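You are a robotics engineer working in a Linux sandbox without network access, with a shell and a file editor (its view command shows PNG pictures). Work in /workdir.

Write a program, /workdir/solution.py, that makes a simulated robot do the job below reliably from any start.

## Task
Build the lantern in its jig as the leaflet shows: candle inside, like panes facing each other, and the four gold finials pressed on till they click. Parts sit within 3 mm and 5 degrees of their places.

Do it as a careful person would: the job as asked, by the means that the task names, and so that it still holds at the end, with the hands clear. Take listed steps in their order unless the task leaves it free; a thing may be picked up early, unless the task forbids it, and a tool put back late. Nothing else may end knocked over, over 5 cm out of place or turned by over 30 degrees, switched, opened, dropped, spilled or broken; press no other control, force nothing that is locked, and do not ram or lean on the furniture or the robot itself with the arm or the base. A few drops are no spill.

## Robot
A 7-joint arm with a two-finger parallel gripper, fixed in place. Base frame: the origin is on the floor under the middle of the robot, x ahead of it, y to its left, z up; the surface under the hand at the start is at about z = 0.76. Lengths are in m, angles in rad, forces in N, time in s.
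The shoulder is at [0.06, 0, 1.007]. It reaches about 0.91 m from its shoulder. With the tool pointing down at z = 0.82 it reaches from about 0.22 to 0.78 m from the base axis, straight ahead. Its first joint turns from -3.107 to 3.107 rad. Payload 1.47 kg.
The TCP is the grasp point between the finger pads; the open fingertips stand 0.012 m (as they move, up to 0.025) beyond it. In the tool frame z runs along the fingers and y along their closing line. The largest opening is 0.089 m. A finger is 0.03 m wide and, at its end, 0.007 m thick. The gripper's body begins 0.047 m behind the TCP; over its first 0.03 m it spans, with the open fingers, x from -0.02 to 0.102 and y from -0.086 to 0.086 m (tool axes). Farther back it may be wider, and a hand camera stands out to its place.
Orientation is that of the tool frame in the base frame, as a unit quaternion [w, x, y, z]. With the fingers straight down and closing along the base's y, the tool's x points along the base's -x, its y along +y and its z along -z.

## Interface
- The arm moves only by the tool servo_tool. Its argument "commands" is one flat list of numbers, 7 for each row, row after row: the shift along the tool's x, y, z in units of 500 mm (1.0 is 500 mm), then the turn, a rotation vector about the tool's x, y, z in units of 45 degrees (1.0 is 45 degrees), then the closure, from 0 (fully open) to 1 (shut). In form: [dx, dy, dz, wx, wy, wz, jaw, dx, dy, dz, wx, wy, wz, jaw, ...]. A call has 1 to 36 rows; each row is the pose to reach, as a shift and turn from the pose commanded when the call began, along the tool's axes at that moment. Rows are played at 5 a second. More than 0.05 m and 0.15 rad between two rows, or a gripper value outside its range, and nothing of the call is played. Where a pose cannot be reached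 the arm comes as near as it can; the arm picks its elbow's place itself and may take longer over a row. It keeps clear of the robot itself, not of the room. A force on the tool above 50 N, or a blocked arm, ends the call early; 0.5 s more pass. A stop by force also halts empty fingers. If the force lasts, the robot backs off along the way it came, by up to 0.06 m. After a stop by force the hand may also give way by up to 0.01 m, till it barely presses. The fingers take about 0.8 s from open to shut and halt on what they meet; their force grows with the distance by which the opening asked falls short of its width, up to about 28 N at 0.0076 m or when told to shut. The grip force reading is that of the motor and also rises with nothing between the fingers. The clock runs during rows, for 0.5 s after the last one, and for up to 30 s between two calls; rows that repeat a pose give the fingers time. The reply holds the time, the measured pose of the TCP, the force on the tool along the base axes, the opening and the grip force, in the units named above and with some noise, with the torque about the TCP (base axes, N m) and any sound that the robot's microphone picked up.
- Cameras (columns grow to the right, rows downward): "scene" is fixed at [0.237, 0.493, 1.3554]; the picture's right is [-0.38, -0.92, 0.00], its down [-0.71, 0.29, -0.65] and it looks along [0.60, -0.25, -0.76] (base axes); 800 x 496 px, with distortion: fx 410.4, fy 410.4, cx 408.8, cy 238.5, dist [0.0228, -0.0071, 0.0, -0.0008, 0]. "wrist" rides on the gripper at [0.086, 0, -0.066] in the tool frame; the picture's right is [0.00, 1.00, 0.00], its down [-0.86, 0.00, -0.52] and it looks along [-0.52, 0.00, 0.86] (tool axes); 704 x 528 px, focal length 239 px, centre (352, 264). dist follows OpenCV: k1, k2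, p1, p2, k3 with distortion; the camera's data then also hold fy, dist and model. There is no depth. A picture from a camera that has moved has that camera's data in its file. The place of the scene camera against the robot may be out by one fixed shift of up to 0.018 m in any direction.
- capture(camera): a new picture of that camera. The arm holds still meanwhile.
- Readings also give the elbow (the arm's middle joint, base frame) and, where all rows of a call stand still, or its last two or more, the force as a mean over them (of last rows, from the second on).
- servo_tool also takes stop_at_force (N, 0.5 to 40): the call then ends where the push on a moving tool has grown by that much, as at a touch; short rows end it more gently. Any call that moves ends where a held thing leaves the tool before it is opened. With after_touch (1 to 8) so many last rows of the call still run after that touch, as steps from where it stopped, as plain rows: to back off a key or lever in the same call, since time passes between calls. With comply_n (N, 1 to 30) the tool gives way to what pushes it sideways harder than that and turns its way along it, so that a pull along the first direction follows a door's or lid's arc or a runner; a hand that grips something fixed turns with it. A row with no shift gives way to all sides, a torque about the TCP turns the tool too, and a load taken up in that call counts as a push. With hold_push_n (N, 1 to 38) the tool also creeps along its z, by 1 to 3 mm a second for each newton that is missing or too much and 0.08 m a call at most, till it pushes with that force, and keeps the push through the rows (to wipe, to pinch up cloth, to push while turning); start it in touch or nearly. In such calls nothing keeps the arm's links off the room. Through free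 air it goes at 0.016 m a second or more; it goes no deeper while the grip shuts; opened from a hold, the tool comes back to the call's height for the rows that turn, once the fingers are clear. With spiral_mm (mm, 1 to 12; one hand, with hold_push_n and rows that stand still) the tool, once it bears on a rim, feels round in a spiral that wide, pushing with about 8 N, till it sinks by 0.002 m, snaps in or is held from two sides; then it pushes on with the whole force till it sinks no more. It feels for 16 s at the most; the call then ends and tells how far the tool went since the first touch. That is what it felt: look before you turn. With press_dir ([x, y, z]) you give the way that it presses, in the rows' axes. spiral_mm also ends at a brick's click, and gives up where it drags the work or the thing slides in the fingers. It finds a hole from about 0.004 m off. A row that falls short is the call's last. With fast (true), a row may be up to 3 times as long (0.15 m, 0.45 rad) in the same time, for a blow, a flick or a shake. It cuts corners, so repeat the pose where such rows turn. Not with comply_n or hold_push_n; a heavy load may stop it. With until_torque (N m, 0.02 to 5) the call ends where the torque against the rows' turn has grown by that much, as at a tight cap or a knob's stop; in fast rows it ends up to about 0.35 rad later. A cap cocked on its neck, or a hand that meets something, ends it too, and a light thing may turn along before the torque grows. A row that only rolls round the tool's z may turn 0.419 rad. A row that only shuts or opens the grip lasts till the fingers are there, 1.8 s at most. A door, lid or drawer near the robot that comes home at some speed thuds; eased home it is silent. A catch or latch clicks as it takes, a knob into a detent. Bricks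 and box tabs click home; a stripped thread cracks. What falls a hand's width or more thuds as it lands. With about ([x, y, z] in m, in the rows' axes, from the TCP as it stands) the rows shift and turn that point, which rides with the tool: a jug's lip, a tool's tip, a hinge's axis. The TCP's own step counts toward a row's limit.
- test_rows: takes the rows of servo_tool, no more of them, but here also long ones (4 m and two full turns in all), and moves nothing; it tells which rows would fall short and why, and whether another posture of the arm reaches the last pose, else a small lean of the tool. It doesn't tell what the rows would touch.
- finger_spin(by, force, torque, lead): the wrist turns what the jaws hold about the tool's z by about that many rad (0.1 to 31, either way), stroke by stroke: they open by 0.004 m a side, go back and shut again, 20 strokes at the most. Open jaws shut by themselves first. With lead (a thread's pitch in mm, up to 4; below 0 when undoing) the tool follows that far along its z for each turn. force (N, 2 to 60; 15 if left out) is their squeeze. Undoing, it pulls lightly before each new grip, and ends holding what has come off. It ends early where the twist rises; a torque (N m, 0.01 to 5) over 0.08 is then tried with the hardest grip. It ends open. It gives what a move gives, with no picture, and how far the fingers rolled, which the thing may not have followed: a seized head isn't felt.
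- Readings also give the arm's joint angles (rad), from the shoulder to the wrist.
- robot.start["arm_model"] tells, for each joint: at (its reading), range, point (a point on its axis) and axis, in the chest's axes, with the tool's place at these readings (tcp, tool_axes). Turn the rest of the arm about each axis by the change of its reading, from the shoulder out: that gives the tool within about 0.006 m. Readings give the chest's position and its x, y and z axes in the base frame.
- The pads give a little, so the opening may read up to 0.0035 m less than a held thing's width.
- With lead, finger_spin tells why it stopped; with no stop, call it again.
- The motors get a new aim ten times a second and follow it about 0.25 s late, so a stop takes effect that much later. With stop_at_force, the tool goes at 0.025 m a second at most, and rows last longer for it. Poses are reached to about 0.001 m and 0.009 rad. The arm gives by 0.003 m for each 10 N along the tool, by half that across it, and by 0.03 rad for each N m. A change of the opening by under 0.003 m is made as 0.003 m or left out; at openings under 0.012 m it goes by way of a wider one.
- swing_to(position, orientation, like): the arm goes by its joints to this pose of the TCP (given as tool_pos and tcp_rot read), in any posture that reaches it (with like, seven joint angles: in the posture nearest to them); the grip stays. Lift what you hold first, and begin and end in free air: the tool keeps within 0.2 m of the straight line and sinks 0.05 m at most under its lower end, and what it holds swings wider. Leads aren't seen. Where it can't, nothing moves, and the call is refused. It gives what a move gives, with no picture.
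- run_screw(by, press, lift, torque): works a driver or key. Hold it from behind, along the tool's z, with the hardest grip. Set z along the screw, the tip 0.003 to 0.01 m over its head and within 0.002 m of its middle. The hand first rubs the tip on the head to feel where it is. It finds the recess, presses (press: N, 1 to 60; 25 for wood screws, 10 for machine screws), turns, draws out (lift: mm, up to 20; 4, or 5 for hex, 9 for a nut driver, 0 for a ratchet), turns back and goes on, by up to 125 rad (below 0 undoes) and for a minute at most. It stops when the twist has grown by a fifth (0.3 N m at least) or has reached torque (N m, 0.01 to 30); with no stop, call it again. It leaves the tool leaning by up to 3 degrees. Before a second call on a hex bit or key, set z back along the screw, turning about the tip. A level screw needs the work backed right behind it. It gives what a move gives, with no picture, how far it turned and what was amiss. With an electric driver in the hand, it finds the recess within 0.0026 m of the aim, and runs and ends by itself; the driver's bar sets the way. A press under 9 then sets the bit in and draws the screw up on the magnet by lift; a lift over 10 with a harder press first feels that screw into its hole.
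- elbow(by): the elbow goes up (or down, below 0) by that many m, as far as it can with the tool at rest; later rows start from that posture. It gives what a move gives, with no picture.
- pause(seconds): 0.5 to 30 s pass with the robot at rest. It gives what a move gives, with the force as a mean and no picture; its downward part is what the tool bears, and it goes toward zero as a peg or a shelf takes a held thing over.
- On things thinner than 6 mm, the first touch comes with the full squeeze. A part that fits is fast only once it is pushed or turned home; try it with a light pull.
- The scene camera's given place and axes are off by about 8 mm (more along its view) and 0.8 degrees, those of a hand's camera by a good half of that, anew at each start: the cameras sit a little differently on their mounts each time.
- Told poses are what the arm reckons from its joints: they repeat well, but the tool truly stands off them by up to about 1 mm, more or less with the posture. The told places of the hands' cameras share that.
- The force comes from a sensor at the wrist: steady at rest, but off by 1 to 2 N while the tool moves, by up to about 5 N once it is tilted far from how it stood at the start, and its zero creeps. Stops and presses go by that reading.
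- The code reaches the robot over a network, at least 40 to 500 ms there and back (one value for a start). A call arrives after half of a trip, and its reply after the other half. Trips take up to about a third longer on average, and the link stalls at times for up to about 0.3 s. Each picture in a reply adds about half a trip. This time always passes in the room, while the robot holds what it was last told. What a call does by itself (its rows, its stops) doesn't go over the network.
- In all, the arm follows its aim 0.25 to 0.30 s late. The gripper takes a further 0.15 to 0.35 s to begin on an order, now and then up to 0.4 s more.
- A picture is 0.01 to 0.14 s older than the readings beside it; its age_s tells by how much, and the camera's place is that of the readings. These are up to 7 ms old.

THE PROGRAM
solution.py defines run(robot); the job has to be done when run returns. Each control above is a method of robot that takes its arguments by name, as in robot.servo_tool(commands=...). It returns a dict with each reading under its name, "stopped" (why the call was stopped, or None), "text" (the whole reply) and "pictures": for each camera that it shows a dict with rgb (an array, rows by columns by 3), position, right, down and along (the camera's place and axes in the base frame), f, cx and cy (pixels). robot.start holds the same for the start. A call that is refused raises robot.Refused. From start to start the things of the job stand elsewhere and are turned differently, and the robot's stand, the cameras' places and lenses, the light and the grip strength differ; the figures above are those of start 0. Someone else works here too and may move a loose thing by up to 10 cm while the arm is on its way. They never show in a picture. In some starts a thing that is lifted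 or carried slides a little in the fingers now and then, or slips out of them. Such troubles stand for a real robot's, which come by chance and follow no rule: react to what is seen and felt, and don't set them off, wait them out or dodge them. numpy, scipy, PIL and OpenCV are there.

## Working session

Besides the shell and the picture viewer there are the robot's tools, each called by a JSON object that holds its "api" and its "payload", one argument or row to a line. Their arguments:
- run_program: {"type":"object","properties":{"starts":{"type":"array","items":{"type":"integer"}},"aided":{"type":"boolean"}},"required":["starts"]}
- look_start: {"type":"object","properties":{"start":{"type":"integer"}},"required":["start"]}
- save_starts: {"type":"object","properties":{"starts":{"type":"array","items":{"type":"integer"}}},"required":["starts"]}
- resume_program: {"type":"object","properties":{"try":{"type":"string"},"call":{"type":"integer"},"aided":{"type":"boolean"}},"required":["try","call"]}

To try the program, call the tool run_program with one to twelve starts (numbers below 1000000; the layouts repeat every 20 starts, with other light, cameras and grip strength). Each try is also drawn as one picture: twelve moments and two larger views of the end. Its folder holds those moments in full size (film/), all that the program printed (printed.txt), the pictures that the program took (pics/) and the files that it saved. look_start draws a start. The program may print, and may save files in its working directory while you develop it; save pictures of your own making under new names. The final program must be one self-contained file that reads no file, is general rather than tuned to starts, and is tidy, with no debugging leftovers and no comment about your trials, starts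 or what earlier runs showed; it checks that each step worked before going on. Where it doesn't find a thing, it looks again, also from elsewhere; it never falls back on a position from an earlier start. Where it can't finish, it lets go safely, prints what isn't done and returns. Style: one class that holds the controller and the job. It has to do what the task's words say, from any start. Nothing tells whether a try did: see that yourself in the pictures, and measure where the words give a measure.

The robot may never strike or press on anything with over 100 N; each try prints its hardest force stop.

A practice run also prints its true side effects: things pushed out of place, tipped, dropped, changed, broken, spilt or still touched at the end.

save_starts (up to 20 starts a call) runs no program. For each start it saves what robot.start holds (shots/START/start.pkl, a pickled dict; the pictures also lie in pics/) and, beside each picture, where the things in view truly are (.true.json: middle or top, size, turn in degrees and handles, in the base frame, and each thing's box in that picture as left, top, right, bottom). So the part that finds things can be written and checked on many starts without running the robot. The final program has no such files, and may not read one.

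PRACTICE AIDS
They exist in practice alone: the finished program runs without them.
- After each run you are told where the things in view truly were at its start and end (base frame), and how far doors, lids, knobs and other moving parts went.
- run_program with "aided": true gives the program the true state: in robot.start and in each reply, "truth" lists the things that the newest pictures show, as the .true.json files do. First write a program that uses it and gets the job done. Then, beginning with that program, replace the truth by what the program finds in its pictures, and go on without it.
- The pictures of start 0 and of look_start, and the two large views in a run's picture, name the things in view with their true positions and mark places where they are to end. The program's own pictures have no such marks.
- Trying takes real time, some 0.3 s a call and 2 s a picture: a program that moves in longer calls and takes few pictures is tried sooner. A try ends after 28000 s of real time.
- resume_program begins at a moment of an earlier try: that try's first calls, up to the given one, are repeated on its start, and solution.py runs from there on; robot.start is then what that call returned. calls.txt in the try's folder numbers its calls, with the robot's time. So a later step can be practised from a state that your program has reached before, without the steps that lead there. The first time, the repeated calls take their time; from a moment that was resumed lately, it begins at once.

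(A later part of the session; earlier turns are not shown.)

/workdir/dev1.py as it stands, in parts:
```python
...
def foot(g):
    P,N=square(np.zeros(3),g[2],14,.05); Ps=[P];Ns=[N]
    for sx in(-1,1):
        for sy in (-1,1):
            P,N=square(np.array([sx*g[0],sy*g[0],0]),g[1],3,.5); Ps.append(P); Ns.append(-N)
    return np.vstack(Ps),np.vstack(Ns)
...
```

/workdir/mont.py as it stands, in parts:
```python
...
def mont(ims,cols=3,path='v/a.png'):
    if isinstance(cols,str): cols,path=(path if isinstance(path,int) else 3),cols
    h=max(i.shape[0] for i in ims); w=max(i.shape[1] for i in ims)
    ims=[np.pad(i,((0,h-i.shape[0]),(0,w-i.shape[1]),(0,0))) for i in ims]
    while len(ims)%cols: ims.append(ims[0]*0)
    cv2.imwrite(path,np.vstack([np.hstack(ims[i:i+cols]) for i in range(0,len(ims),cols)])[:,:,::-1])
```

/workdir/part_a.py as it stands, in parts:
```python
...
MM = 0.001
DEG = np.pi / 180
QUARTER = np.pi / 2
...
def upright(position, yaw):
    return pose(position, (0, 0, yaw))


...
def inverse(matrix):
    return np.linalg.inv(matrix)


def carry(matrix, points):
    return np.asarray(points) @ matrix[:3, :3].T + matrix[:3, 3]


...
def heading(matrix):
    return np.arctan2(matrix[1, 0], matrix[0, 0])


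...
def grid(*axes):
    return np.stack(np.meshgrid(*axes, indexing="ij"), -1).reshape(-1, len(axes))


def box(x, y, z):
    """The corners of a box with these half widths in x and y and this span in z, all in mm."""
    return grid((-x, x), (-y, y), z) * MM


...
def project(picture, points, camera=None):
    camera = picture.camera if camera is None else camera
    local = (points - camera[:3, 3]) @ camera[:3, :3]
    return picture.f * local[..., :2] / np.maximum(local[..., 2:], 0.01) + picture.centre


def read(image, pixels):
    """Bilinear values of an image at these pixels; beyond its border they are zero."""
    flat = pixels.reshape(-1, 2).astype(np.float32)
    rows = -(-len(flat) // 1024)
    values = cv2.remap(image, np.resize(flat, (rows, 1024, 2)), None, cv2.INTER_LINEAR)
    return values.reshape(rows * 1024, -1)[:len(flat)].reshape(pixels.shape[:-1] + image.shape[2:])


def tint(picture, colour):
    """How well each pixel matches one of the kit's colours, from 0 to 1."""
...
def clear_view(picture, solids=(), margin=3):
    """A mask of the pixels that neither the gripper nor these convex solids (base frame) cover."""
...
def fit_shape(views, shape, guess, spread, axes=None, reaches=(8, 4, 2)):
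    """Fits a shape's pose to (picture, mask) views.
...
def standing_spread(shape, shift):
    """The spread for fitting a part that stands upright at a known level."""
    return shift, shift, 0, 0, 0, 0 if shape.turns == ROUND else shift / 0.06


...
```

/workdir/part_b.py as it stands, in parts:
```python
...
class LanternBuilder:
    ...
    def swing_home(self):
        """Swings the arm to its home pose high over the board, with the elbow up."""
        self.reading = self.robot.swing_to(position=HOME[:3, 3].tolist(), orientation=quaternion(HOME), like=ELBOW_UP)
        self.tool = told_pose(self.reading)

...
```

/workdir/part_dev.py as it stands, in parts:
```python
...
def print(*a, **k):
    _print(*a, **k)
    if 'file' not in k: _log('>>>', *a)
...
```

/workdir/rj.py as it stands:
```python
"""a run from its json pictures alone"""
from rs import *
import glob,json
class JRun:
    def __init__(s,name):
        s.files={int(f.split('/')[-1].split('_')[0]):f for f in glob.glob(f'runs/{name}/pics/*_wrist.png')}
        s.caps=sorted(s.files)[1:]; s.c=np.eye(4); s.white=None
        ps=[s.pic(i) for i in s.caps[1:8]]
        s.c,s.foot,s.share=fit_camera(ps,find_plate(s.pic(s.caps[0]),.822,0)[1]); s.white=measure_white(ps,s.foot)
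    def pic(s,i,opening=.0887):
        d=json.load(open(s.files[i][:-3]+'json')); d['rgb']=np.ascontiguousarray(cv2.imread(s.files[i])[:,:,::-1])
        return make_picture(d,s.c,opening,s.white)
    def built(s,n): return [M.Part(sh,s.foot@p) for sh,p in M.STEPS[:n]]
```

```bash
cd /workdir && for k in "023_start81 pink.pane.lean.0.pick.-30" "023_start84 pink.pane.lean.60" "020_start65 pink.pane.lean.0.pick.-55"; do set -- $k; echo "== $1"; awk "/$2/{f=1} f{print; if(++n>15) exit}" runs/$1/log.txt | cut -c1-180; done; grep -H "examine True" runs/0{20,23}*/log.txt | cut -c6-150
```

```text
== 023_start81
[256 t433 p255] plan ==== pink pane lean 0 pick -30 place -0 FALLEN pick tilt 16 w 86 tcp [-0.   0.  90.1] 
      fit pink pane d [ 0.2 -0.   0. ] [ 0. -0.  0.] n 25 s 0.76
[260 t444 p260] measure_fallen ERR [-0.1  0.  -0.3] true yaw 60.0 tilt 16 joints [0.173, 0.038, -0.091, 1.962, 0.168, 1.379, 0.548] 
[265 t454 p264] take w 0.0864 
      fit pink pane d [ 0.3 -0.2  0.1] [-0.  -0.  -0.2] n 23 s 0.96
[269 t458 p269] watch_load slide 0 [-0.   0.3 90.6] [-0.  -0.  90.2] ERR [ 0.7  0.4 -0.6] true yaw 90.0 tilt 1 
[270 t461 p269] descend h 135.0 F [-0.1, 0.4, -0.6] T [-0.08, -0.02, 0.0] 
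      fit pink pane d [-0.1  0.3  0.1] [ 0.  -0.1 -0.1] n 24 s 1.00
[272 t462 p272] watch_load slide 0 [ 0.3  0.3 90.5] [-0.   0.1 90.2] ERR [ 1.2 -0.5 -0.5] true yaw 90.0 tilt 1 
      fit foot d [ 0.1 -0.1  0. ] [0.  0.  0.1] n 20 s 1.00
[275 t474 p272] descend h 88.0 F [0.1, -0.1, -0.4] T [0.01, 0.02, 0.01] 
[277 t480 p272] descend h 42.4 F [0.0, 0.3, 0.5] T [-0.07, 0.01, 0.0] STUCK 
[283 t487 p283] wedges False true tilts [0, 0, 0, 0] 
      fit pink pane d [-0.  0.  0.] [0.  0.  0.1] n 11 s 1.00
[284 t487 p284] shows True ERR [ 0.4  0.2 -1. ] true yaw 90.0 tilt 0 
RESULT ok pink pane
== 023_start84
[451 t881 p450] plan ==== pink pane lean 60 pick 55 place 0 FALLEN pick tilt 25 w 86 tcp [-0.  -6.8 98.9] 
      fit pink pane d [-0.5  0.   0. ] [-0. -0.  0.] n 25 s 0.74
[455 t891 p455] measure_fallen ERR [0.2 0.  0.1] true yaw 145.0 tilt 101 joints [-0.024, -0.017, -0.124, 2.334, -0.609, 0.805, -0.632] 
[460 t902 p459] take w 0.0864 
>>> calls 461 t 904.4 real 809
== 020_start65
[277 t483 p276] plan ==== pink pane lean 0 pick -55 place -0 FALLEN pick tilt 4 w 86 tcp [ 0.  -0.  86.1] 
      fit pink pane d [0.2 0.  0. ] [ 0. -0. -0.] n 27 s 0.93
[282 t495 p282] measure_fallen ERR [-0.1  0.5 -1.3] true yaw 35.0 tilt 4 joints [0.047, 0.122, -0.25, 1.876, 0.087, 1.199, 0.731] 
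[287 t505 p286] take w 0.0864 
[291 t510 p291] watch_load slide 0 [-0.3  0.  86.7] [-0.1  0.1 90. ] ERR [ 0.1  0.4 -1. ] true yaw 90.0 tilt 0 
[292 t513 p291] descend h 135.0 F [-0.5, 0.0, 0.0] T [-0.01, -0.06, 0.0] 
[294 t514 p294] watch_load slide 0 [-0.2  0.  86.8] [-0.   0.1 90. ] ERR [ 0.7  0.6 -1.2] true yaw 90.0 tilt 0 
      fit foot d [0.3 0.5 0. ] [0.  0.  0.1] n 20 s 1.00
[296 t516 p296] watch_load slide 0 [-0.1  0.  86.7] [ 0.   0.2 90. ] ERR [ 0.7  0.6 -0.8] true yaw 90.0 tilt 0 
      fit foot d [0.1 0.3 0. ] [0.  0.  0.1] n 20 s 1.00
[299 t528 p296] descend h 88.0 F [-0.1, 0.0, 0.7] T [-0.02, -0.02, 0.0] 
[301 t535 p296] descend h 46.6 F [-0.4, 0.1, 1.3] T [-0.02, -0.05, 0.0] STUCK 
[306 t541 p306] wedges False true tilts [0, 0, 0, 0] 
      fit pink pane d [0.  0.7 0. ] [ 0.  0. -0.] n 12 s 1.00
[307 t541 p307] shows True ERR [ 0.5  1.  -1.5] true yaw 90.0 tilt 0 
RESULT ok pink pane
020_start64/log.txt:[627 t1024 p627] examine True spot [ 0.4 46.5 11.2] tilt 91 ERR [-0.2  0.5 -0. ] true yaw 63.0 tilt 90 
020_start64/log.txt:[765 t1193 p765] examine True spot [-32.7 365.7  42. ] tilt 0 ERR [-1.5 -0.3 -0.4] true yaw -90.0 tilt 0 
020_start64/log.txt:[840 t1311 p840] examine True spot [ 27.5 259.1  42. ] tilt 0 ERR [-1.7  0.6 -0.4] true yaw -65.0 tilt 0 
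020_start64/log.txt:[939 t1477 p939] examine True spot [  56.9 -102.5   26. ] tilt 89 ERR [-1.3 -0.3 -0.1] true yaw -65.0 tilt 90 
020_start64/log.txt:[1068 t1696 p1068] examine True spot [  61.9 -316.    -1.7] tilt 89 ERR [-8.2  2.5 -0.3] true yaw 115.0 tilt 90 
020_start64/log.txt:[1145 t1823 p1145] examine True spot [  10.  -436.8  -52.8] tilt 90 ERR [-0.8  1.   0.4] true yaw 105.0 tilt 90 
020_start64/log.txt:[1191 t1886 p1191] examine True spot [  -2.2 -363.8  -25.9] tilt 90 ERR [-0.6  0.5 -0.1] true yaw 105.0 tilt 90 
020_start64/log.txt:[1237 t1950 p1237] examine True spot [   1.5 -359.   -23.3] tilt 90 ERR [-0.6  0.5 -0.1] true yaw 105.0 tilt 90 
020_start64/log.txt:[1296 t2041 p1296] examine True spot [  63.7 -389.9  -22.4] tilt 90 ERR [-0.8  0.8  0.3] true yaw 105.0 tilt 90 
020_start64/log.txt:[1450 t2300 p1450] examine True spot [ 75.5 100.3  -5.7] tilt 9 ERR [-1.5 -0.4 -0.6] true yaw -168.0 tilt 9 
020_start64/log.txt:[1542 t2422 p1542] examine True spot [ -0.7 -92.   -8. ] tilt 91 ERR [-1.7 -0.6 -1.8] true yaw 161.0 tilt 90 
020_start64/log.txt:[1652 t2601 p1652] examine True spot [-22.7 -24.  118.2] tilt 179 ERR [-1.4 -0.2 -2.8] true yaw -80.0 tilt 0 
020_start65/log.txt:[90 t147 p90] examine True spot [  33.9 -115.9    2.1] tilt 95 ERR [-0.8  0.8 -1.4] true yaw 62.0 tilt 90 
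020_start65/log.txt:[177 t302 p177] examine True spot [ 40.8 295.3  42. ] tilt 0 ERR [-0.2  0.5 -1.1] true yaw -91.0 tilt 0 
020_start65/log.txt:[276 t483 p276] examine True spot [ 48.6 -40.6  -4.2] tilt 4 ERR [ 0.1  0.6 -1.3] true yaw 35.0 tilt 4 
020_start65/log.txt:[384 t680 p384] examine True spot [ 12.3 -60.7  26. ] tilt 15 ERR [ 0.2  1.  -2. ] true yaw 2.0 tilt 15 
023_start78/log.txt:[160 t316 p160] examine True spot [-31.7 154.3 -12.6] tilt 91 ERR [-0.   0.2 -0.4] true yaw 2.0 tilt 90 
023_start79/log.txt:[90 t158 p90] examine True spot [-59.6 138.8   1. ] tilt 0 ERR [-0.4 -0.1 -1. ] true yaw -90.0 tilt 0 cpu 4
023_start79/log.txt:[244 t442 p244] examine True spot [ 39.6 364.7  42. ] tilt 0 ERR [-0.4  0.1  0. ] true yaw -87.0 tilt 0 
023_start79/log.txt:[319 t577 p319] examine True spot [  34.6 -100.9    0.2] tilt 70 ERR [-0.5 -0.1 -0. ] true yaw 4.0 tilt 71 
023_start79/log.txt:[427 t790 p427] examine True spot [  11.2 -292.5   -1.9] tilt 90 ERR [0.6 0.1 0.7] true yaw -90.0 tilt 90 
023_start80/log.txt:[147 t245 p147] examine True spot [ 40.4 295.2  42. ] tilt 0 ERR [ 0.3 -0.1 -0.6] true yaw -90.0 tilt 0 
023_start80/log.txt:[302 t527 p302] examine True spot [   5.5 -130.7   -2.3] tilt 69 ERR [-0.3  0.2  0.6] true yaw 2.0 tilt 69 
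023_start80/log.txt:[382 t671 p382] examine True spot [ 37.3 140.7 -10. ] tilt 0 ERR [ 0.1  0.4 -1. ] true yaw -90.0 tilt 0 
023_start80/log.txt:[483 t831 p483] examine True spot [  -5.6 -240.   -12. ] tilt 98 ERR [-0.   0.2 -0.1] true yaw -26.0 tilt 90 cpu 3
023_start81/log.txt:[178 t305 p178] examine True spot [ 24.2 290.1  42. ] tilt 0 ERR [ 0.4  0.3 -0.1] true yaw -90.0 tilt 0 
023_start81/log.txt:[255 t433 p255] examine True spot [ 34.9 -27.5  29.6] tilt 16 ERR [ 0.   0.2 -0.3] true yaw 60.0 tilt 16 
023_start81/log.txt:[391 t674 p391] examine True spot [ 165.9 -133.3  -45. ] tilt 90 ERR [0.  0.5 0.4] true yaw -87.0 tilt 90 
023_start81/log.txt:[446 t757 p446] examine True spot [ 43.6 176.  -10. ] tilt 0 ERR [-0.2  0.1 -0.8] true yaw -90.0 tilt 0 
023_start81/log.txt:[583 t970 p583] examine True spot [ -49.7 -264.2   -2.5] tilt 0 ERR [ 0.5  0.2 -0.9] true yaw -96.0 tilt 0 
023_start82/log.txt:[94 t146 p94] examine True spot [-74.3 175.4   1. ] tilt 0 ERR [ 0.9 -0.4 -1.8] true yaw -90.0 tilt 0 cpu 3
023_start82/log.txt:[167 t268 p167] examine True spot [-76.  248.1 -12.2] tilt 90 ERR [ 0.7  0.1 -0.1] true yaw 43.0 tilt 90 
023_start82/log.txt:[318 t543 p318] examine True spot [153.7 124.5 -32.1] tilt 62 ERR [ 0.5  0.3 -0.8] true yaw -90.0 tilt 118 
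023_start83/log.txt:[82 t145 p82] examine True spot [-71.1 116.8   1. ] tilt 0 ERR [-0.3 -0.9 -1.5] true yaw -89.0 tilt 0 
023_start83/log.txt:[133 t234 p133] examine True spot [-70.4 116.4   1. ] tilt 0 ERR [ 0.3 -0.2 -0.9] true yaw -86.0 tilt 0 
023_start83/log.txt:[276 t518 p276] examine True spot [-97.5 147.6 -13.7] tilt 90 ERR [-0.3  0.4 -0.7] true yaw 173.0 tilt 90 
023_start84/log.txt:[112 t209 p112] examine True spot [  9.6 161.9  42. ] tilt 0 ERR [ 0.7  0.1 -0.5] true yaw -152.0 tilt 0 
023_start84/log.txt:[185 t342 p185] examine True spot [177.  -32.2 -46.9] tilt 90 ERR [ 0.2  0.3 -0.6] true yaw -160.0 tilt 90 
023_start84/log.txt:[308 t594 p308] examine True spot [   2.6 -272.8   -8.3] tilt 101 ERR [-0.4 -0.3 -0.7] true yaw 145.0 tilt 101 
023_start84/log.txt:[420 t813 p420] examine True spot [  80.5 -290.5   26. ] tilt 0 ERR [ 0.8  0.1 -0.5] true yaw -90.0 tilt 0 
023_start85/log.txt:[160 t280 p160] examine True spot [-102.3  -46.6  -12.6] tilt 90 ERR [ 0.1 -1.  -1.1] true yaw -101.0 tilt 90 
023_start85/log.txt:[226 t383 p226] examine True spot [ 40.2 365.3  42. ] tilt 0 ERR [ 0.4 -0.5 -0.7] true yaw -90.0 tilt 0 
023_start85/log.txt:[325 t562 p325] examine True spot [-8.9 24.2 72.2] tilt 5 ERR [ 0.2 -0.4 -1.3] true yaw -18.0 tilt 5 
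023_start85/log.txt:[405 t698 p405] examine True spot [  80.2 -298.9   26. ] tilt 0 ERR [-0.5 -0.6 -1.1] true yaw -90.0 tilt 0 
023_start85/log.txt:[570 t996 p570] examine True spot [ -50.2 -202.5   -2.5] tilt 0 ERR [-0.3 -1.1 -1.3] true yaw -65.0 tilt 0 cpu 3
023_start85/log.txt:[653 t1130 p653] examine True spot [ -50.6 -180.8   -2.5] tilt 0 ERR [ 0.1 -0.4 -1.7] true yaw -90.0 tilt 0 
```

```bash
cd /workdir && cat > t41.py <<'E'
from rj import *
r=JRun('024_start203'); F=r.foot
H=[(box(17,17,(-14,0)),[upright((x*MM,y*MM,-8*MM),0) for x in(-35,40) for y in (295,365)]),
   (box(36,10,(0,24)),[upright((x*MM,y*MM,-22*MM),QUARTER) for x in(20,80) for y in (-175,-295)]),
   (box(65,65,(-8,0)),[upright((45*MM,175*MM,-14*MM),0)]),
   (box(5,5,(-8,10)),[upright((-50*MM,y*MM,-14*MM),0) for y in (-140,-202,-264,-326)]),
   (box(73,73,(-22,-6)),[np.eye(4)]),(box(125,400,(-38,-22)),[np.eye(4)])]
ims=[]
for i in (326,335,478,502):
    p=r.pic(i); k=2; im=cv2.resize(p.rgb.clip(0,255).astype(np.uint8),None,fx=k,fy=k,interpolation=cv2.INTER_CUBIC)
    for b,L in H:
        for P in L:
            q=(project(p,carry(F@P,b))+.5)*k-.5
            for a in range(8):
                for d in (1,2,4):
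                    if not a&d: cv2.line(im,tuple(np.round(q[a]*16).astype(int)),tuple(np.round(q[a|d]*16).astype(int)),(255,0,0),1,cv2.LINE_AA,4)
    ims.append(im[:700,250:1250])
mont(ims,2)
E
python t41.py
```

```text
(no output)
```

View /workdir/v/a.png

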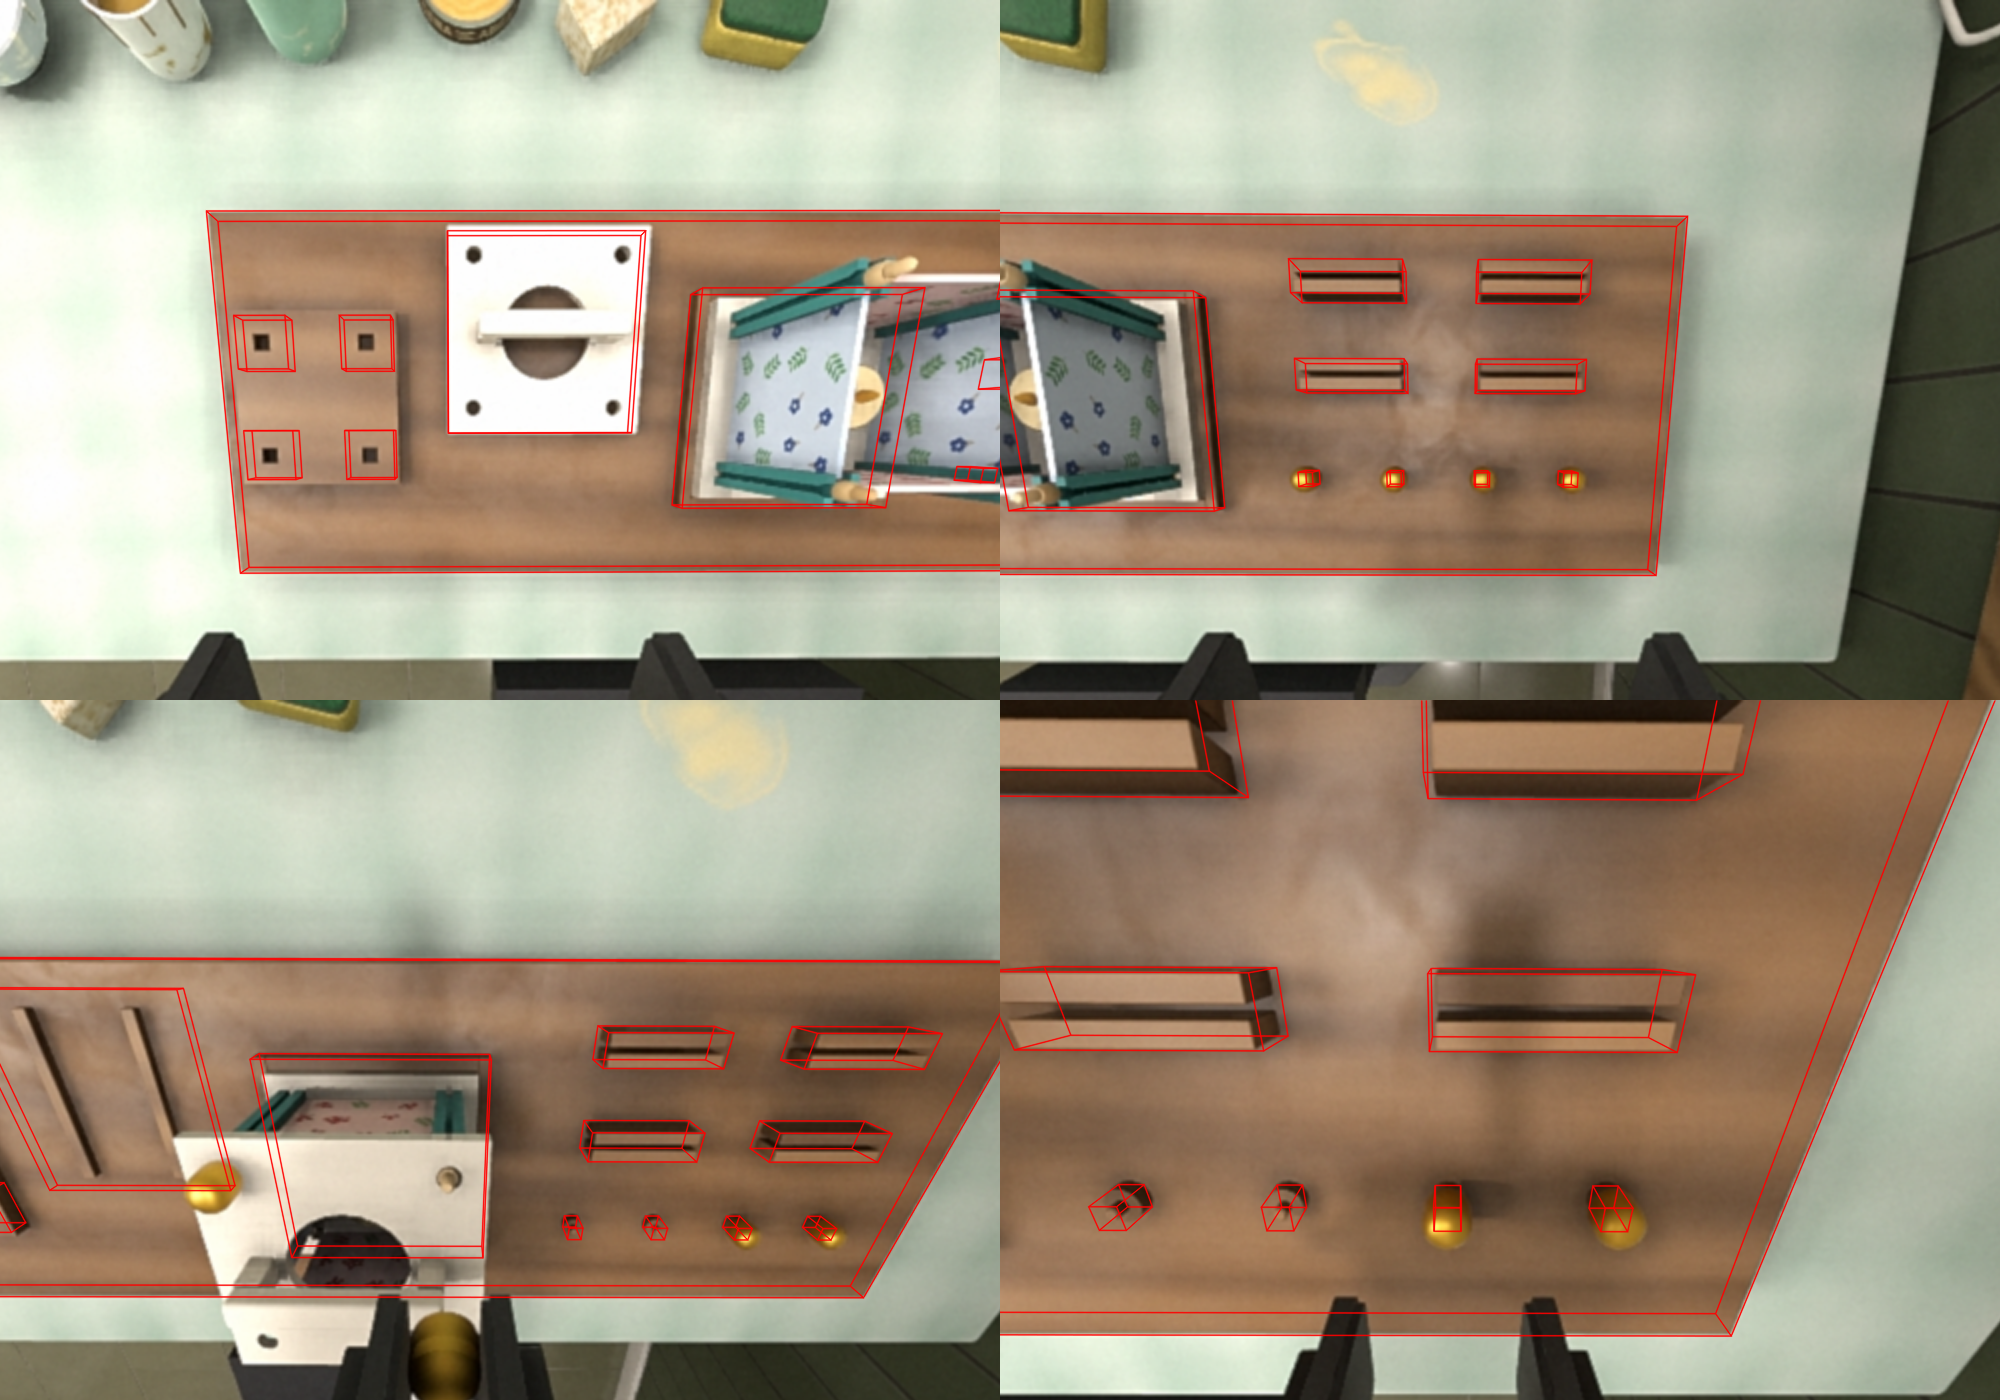

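```bash
cd /workdir && cat > t42.py <<'E'
from rj import *
from dataclasses import replace
import os
al=np.linspace(-33,33,12)
TOP=np.array([(x*MM,s*1.5*MM,96*MM,0,s,0) for x in al for s in (1,-1)])
def jobs(name):
    r=JRun(name); k=5; out=[]
    J={i:json.load(open(r.files[i][:-3]+'json')) for i in r.caps}
    for a,b in zip(r.caps,r.caps[1:]):
        if b==a+1 and abs(J[b]['along'][2]+.982)<.004 and np.linalg.norm(np.array(J[b]['position'][:2])-r.foot[:2,3])<.01 and k<9:
            B=r.built(k+1); part=B[k]; p=r.pic(b,.018); mask=clear_view(p,[s for o in B[1:5] for s in o.solids])
            res=[]
            for sh in (part.shape,replace(part.shape,outlines=(),rim=TOP)):
                f=fit_shape([(p,mask)],sh,part.pose,standing_spread(part.shape,2*MM),reaches=(5,2)); e=inverse(part.pose)@f.pose
                res+= [f.share,e[1,3]*1e3,heading(e)/DEG]
            face=project(p,carry(part.pose,grid(np.linspace(-.03,.03,7),(0,),np.linspace(.01,.085,6))))
            res.append(read(tint(p,part.shape.colour),face).mean())
            out.append(res); k+=1
    return out
A=[]
for d in sorted(glob.glob('runs/02[14]_start*')+glob.glob('runs/017_start*')):
    o=jobs(os.path.basename(d)); A+=o
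    for k,x in enumerate(o):
        if x[0]<.75 or x[3]<.7 or abs(x[1])>1.5 or abs(x[4])>1.5 or x[6]<.8: print(d,k,np.array(x))
A=np.array(A); print(len(A)); print(A.min(0)); print(A.max(0))
E
time python t42.py
```

```text
runs/017_start52 0 [ 1.   -0.16  0.46  1.   -0.    0.43  0.39]
runs/017_start52 1 [1.   0.28 0.5  1.   0.11 0.49 0.79]
runs/017_start53 0 [ 1.   -0.56  0.05  1.   -0.39 -0.02  0.43]
runs/017_start54 0 [ 1.   -0.23  0.01  1.   -0.01 -0.02  0.52]
runs/017_start54 1 [ 1.    0.21  0.08  1.   -0.05  0.06  0.76]
runs/017_start55 0 [ 1.   -1.01  0.2   1.   -0.85  0.09  0.33]
runs/017_start55 1 [ 1.   -0.21  0.16  1.   -0.4   0.08  0.75]
runs/017_start56 0 [ 0.08 -0.28  0.69  1.    0.29  0.22  0.42]
runs/017_start56 1 [ 1.    0.09  0.35  1.   -0.09  0.31  0.79]
runs/017_start57 0 [ 1.   -0.35  0.3   1.   -0.1   0.19  0.4 ]
runs/017_start57 1 [1.   0.62 0.27 1.   0.32 0.19 0.77]
runs/017_start58 0 [ 1.   -1.24  0.09  1.   -1.08  0.22  0.49]
runs/017_start58 1 [1.   1.33 0.23 1.   1.12 0.16 0.76]
runs/017_start59 0 [ 1.   -0.84 -0.23  1.   -0.59 -0.25  0.45]
runs/017_start59 1 [ 1.    1.46 -0.05  1.    1.15 -0.09  0.67]
runs/017_start60 0 [ 1.   -0.11  0.32  1.    0.15  0.34  0.41]
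runs/017_start60 1 [ 1.   -0.34 -0.18  1.   -0.62 -0.26  0.75]
runs/017_start61 0 [ 1.    0.19 -0.1   1.    0.32 -0.01  0.47]
runs/017_start62 0 [ 1.   -1.48 -0.22  1.   -1.17 -0.33  0.42]
runs/017_start62 1 [ 0.9  -2.75 -0.52  1.    0.46 -0.49  0.71]
runs/017_start62 2 [ 0.7   3.21 -0.39  0.85 -0.1  -0.31  0.91]
runs/017_start63 0 [ 1.   -1.1  -0.02  1.   -1.04 -0.12  0.43]
runs/017_start63 1 [ 1.    0.19 -0.02  1.    0.03 -0.06  0.74]
runs/021_start66 0 [ 1.    0.07 -0.26  1.    0.14 -0.3   0.47]
runs/021_start66 1 [ 1.   -0.22 -0.07  1.   -0.33 -0.1   0.77]
runs/021_start67 0 [ 1.    0.31 -0.05  1.    0.48 -0.01  0.31]
runs/021_start67 1 [ 1.   -0.06  0.02  1.   -0.23 -0.03  0.74]
runs/021_start68 0 [ 0.55  0.67 -3.14  1.   -0.84  0.66  0.39]
runs/021_start68 1 [1.   0.22 0.49 1.   0.05 0.52 0.8 ]
runs/021_start69 0 [ 1.   -0.69 -0.28  1.   -0.61 -0.37  0.41]
runs/021_start69 1 [ 1.    0.66 -0.08  1.    0.54 -0.1   0.71]
runs/021_start70 0 [ 1.   -1.31 -0.13  1.   -1.09 -0.16  0.52]
runs/021_start71 0 [ 1.   -1.15  0.46  1.   -1.01  0.33  0.55]
runs/021_start72 0 [ 1.   -0.49 -0.41  1.   -0.41 -0.41  0.49]
runs/021_start72 1 [ 1.    0.    0.17  1.   -0.09  0.13  0.75]
runs/021_start73 0 [ 1.   -0.77  0.52  1.   -0.66  0.4   0.45]
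runs/021_start73 1 [1.   0.43 0.04 1.   0.32 0.04 0.77]
runs/021_start74 0 [ 1.   -0.51 -0.42  1.   -0.38 -0.46  0.34]
runs/021_start74 1 [ 1.   -0.28 -0.03  1.   -0.36 -0.02  0.75]
runs/021_start75 0 [ 1.    0.31 -0.32  1.    0.43 -0.39  0.44]
runs/021_start75 1 [ 1.   -0.6  -0.02  1.   -0.74 -0.04  0.77]
runs/021_start76 0 [ 1.   -1.46 -0.19  1.   -1.31 -0.23  0.47]
runs/021_start76 1 [ 1.   -0.3   0.27  1.   -0.49  0.24  0.78]
runs/021_start77 0 [ 1.   -0.39 -0.42  1.   -0.23 -0.41  0.36]
runs/021_start77 1 [ 1.   -0.63  0.01  1.   -0.83 -0.    0.69]
runs/024_start200 0 [1.   0.25 0.11 1.   0.41 0.13 0.42]
runs/024_start200 1 [ 1.    0.63 -0.14  1.    0.43 -0.22  0.71]
runs/024_start201 0 [ 1.   -0.43 -0.41  1.   -0.33 -0.22  0.35]
runs/024_start201 1 [ 1.   -0.09 -0.04  1.   -0.23 -0.1   0.76]
runs/024_start202 0 [ 1.   -1.04  0.03  1.   -0.94  0.05  0.53]
runs/024_start203 0 [ 1.    1.76 -0.13  1.   -1.39 -0.17  0.41]
runs/024_start204 0 [ 1.   -0.94  0.    1.   -0.86 -0.    0.5 ]
runs/024_start204 1 [1.   0.67 0.12 1.   0.57 0.08 0.77]
runs/024_start205 0 [ 1.   -1.2   0.04  1.   -1.07  0.09  0.44]
runs/024_start205 1 [ 1.    0.93 -0.41  1.    0.83 -0.39  0.71]
runs/024_start206 0 [ 1.    2.34 -0.3   1.   -0.82 -0.25  0.42]
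runs/024_start206 3 [ 0.6  -2.19  3.88  1.   -0.8   0.1   0.94]
runs/024_start207 0 [ 1.   -0.18 -0.54  1.    0.01 -0.56  0.47]
runs/024_start207 1 [ 1.    0.79 -0.03  1.    0.7  -0.05  0.77]
runs/024_start208 0 [ 1.   -0.12 -0.26  1.   -0.02 -0.25  0.44]
runs/024_start208 1 [ 1.    0.92 -0.28  1.    0.82 -0.26  0.7 ]
runs/024_start210 0 [ 1.   -0.79  0.04  1.   -0.73  0.14  0.41]
runs/024_start210 1 [ 1.    0.9   0.05  1.    0.78 -0.01  0.74]
runs/024_start211 0 [ 1.    0.13 -0.24  1.    0.34 -0.17  0.43]
runs/024_start211 1 [ 1.   -0.   -0.13  1.   -0.23 -0.13  0.77]
139
[ 0.08 -2.75 -3.14  0.85 -1.42 -0.56  0.31]
[1.   3.21 3.88 1.   1.19 0.77 0.99]
real	0m55.804s
user	0m55.812s
sys	0m1.013s
```

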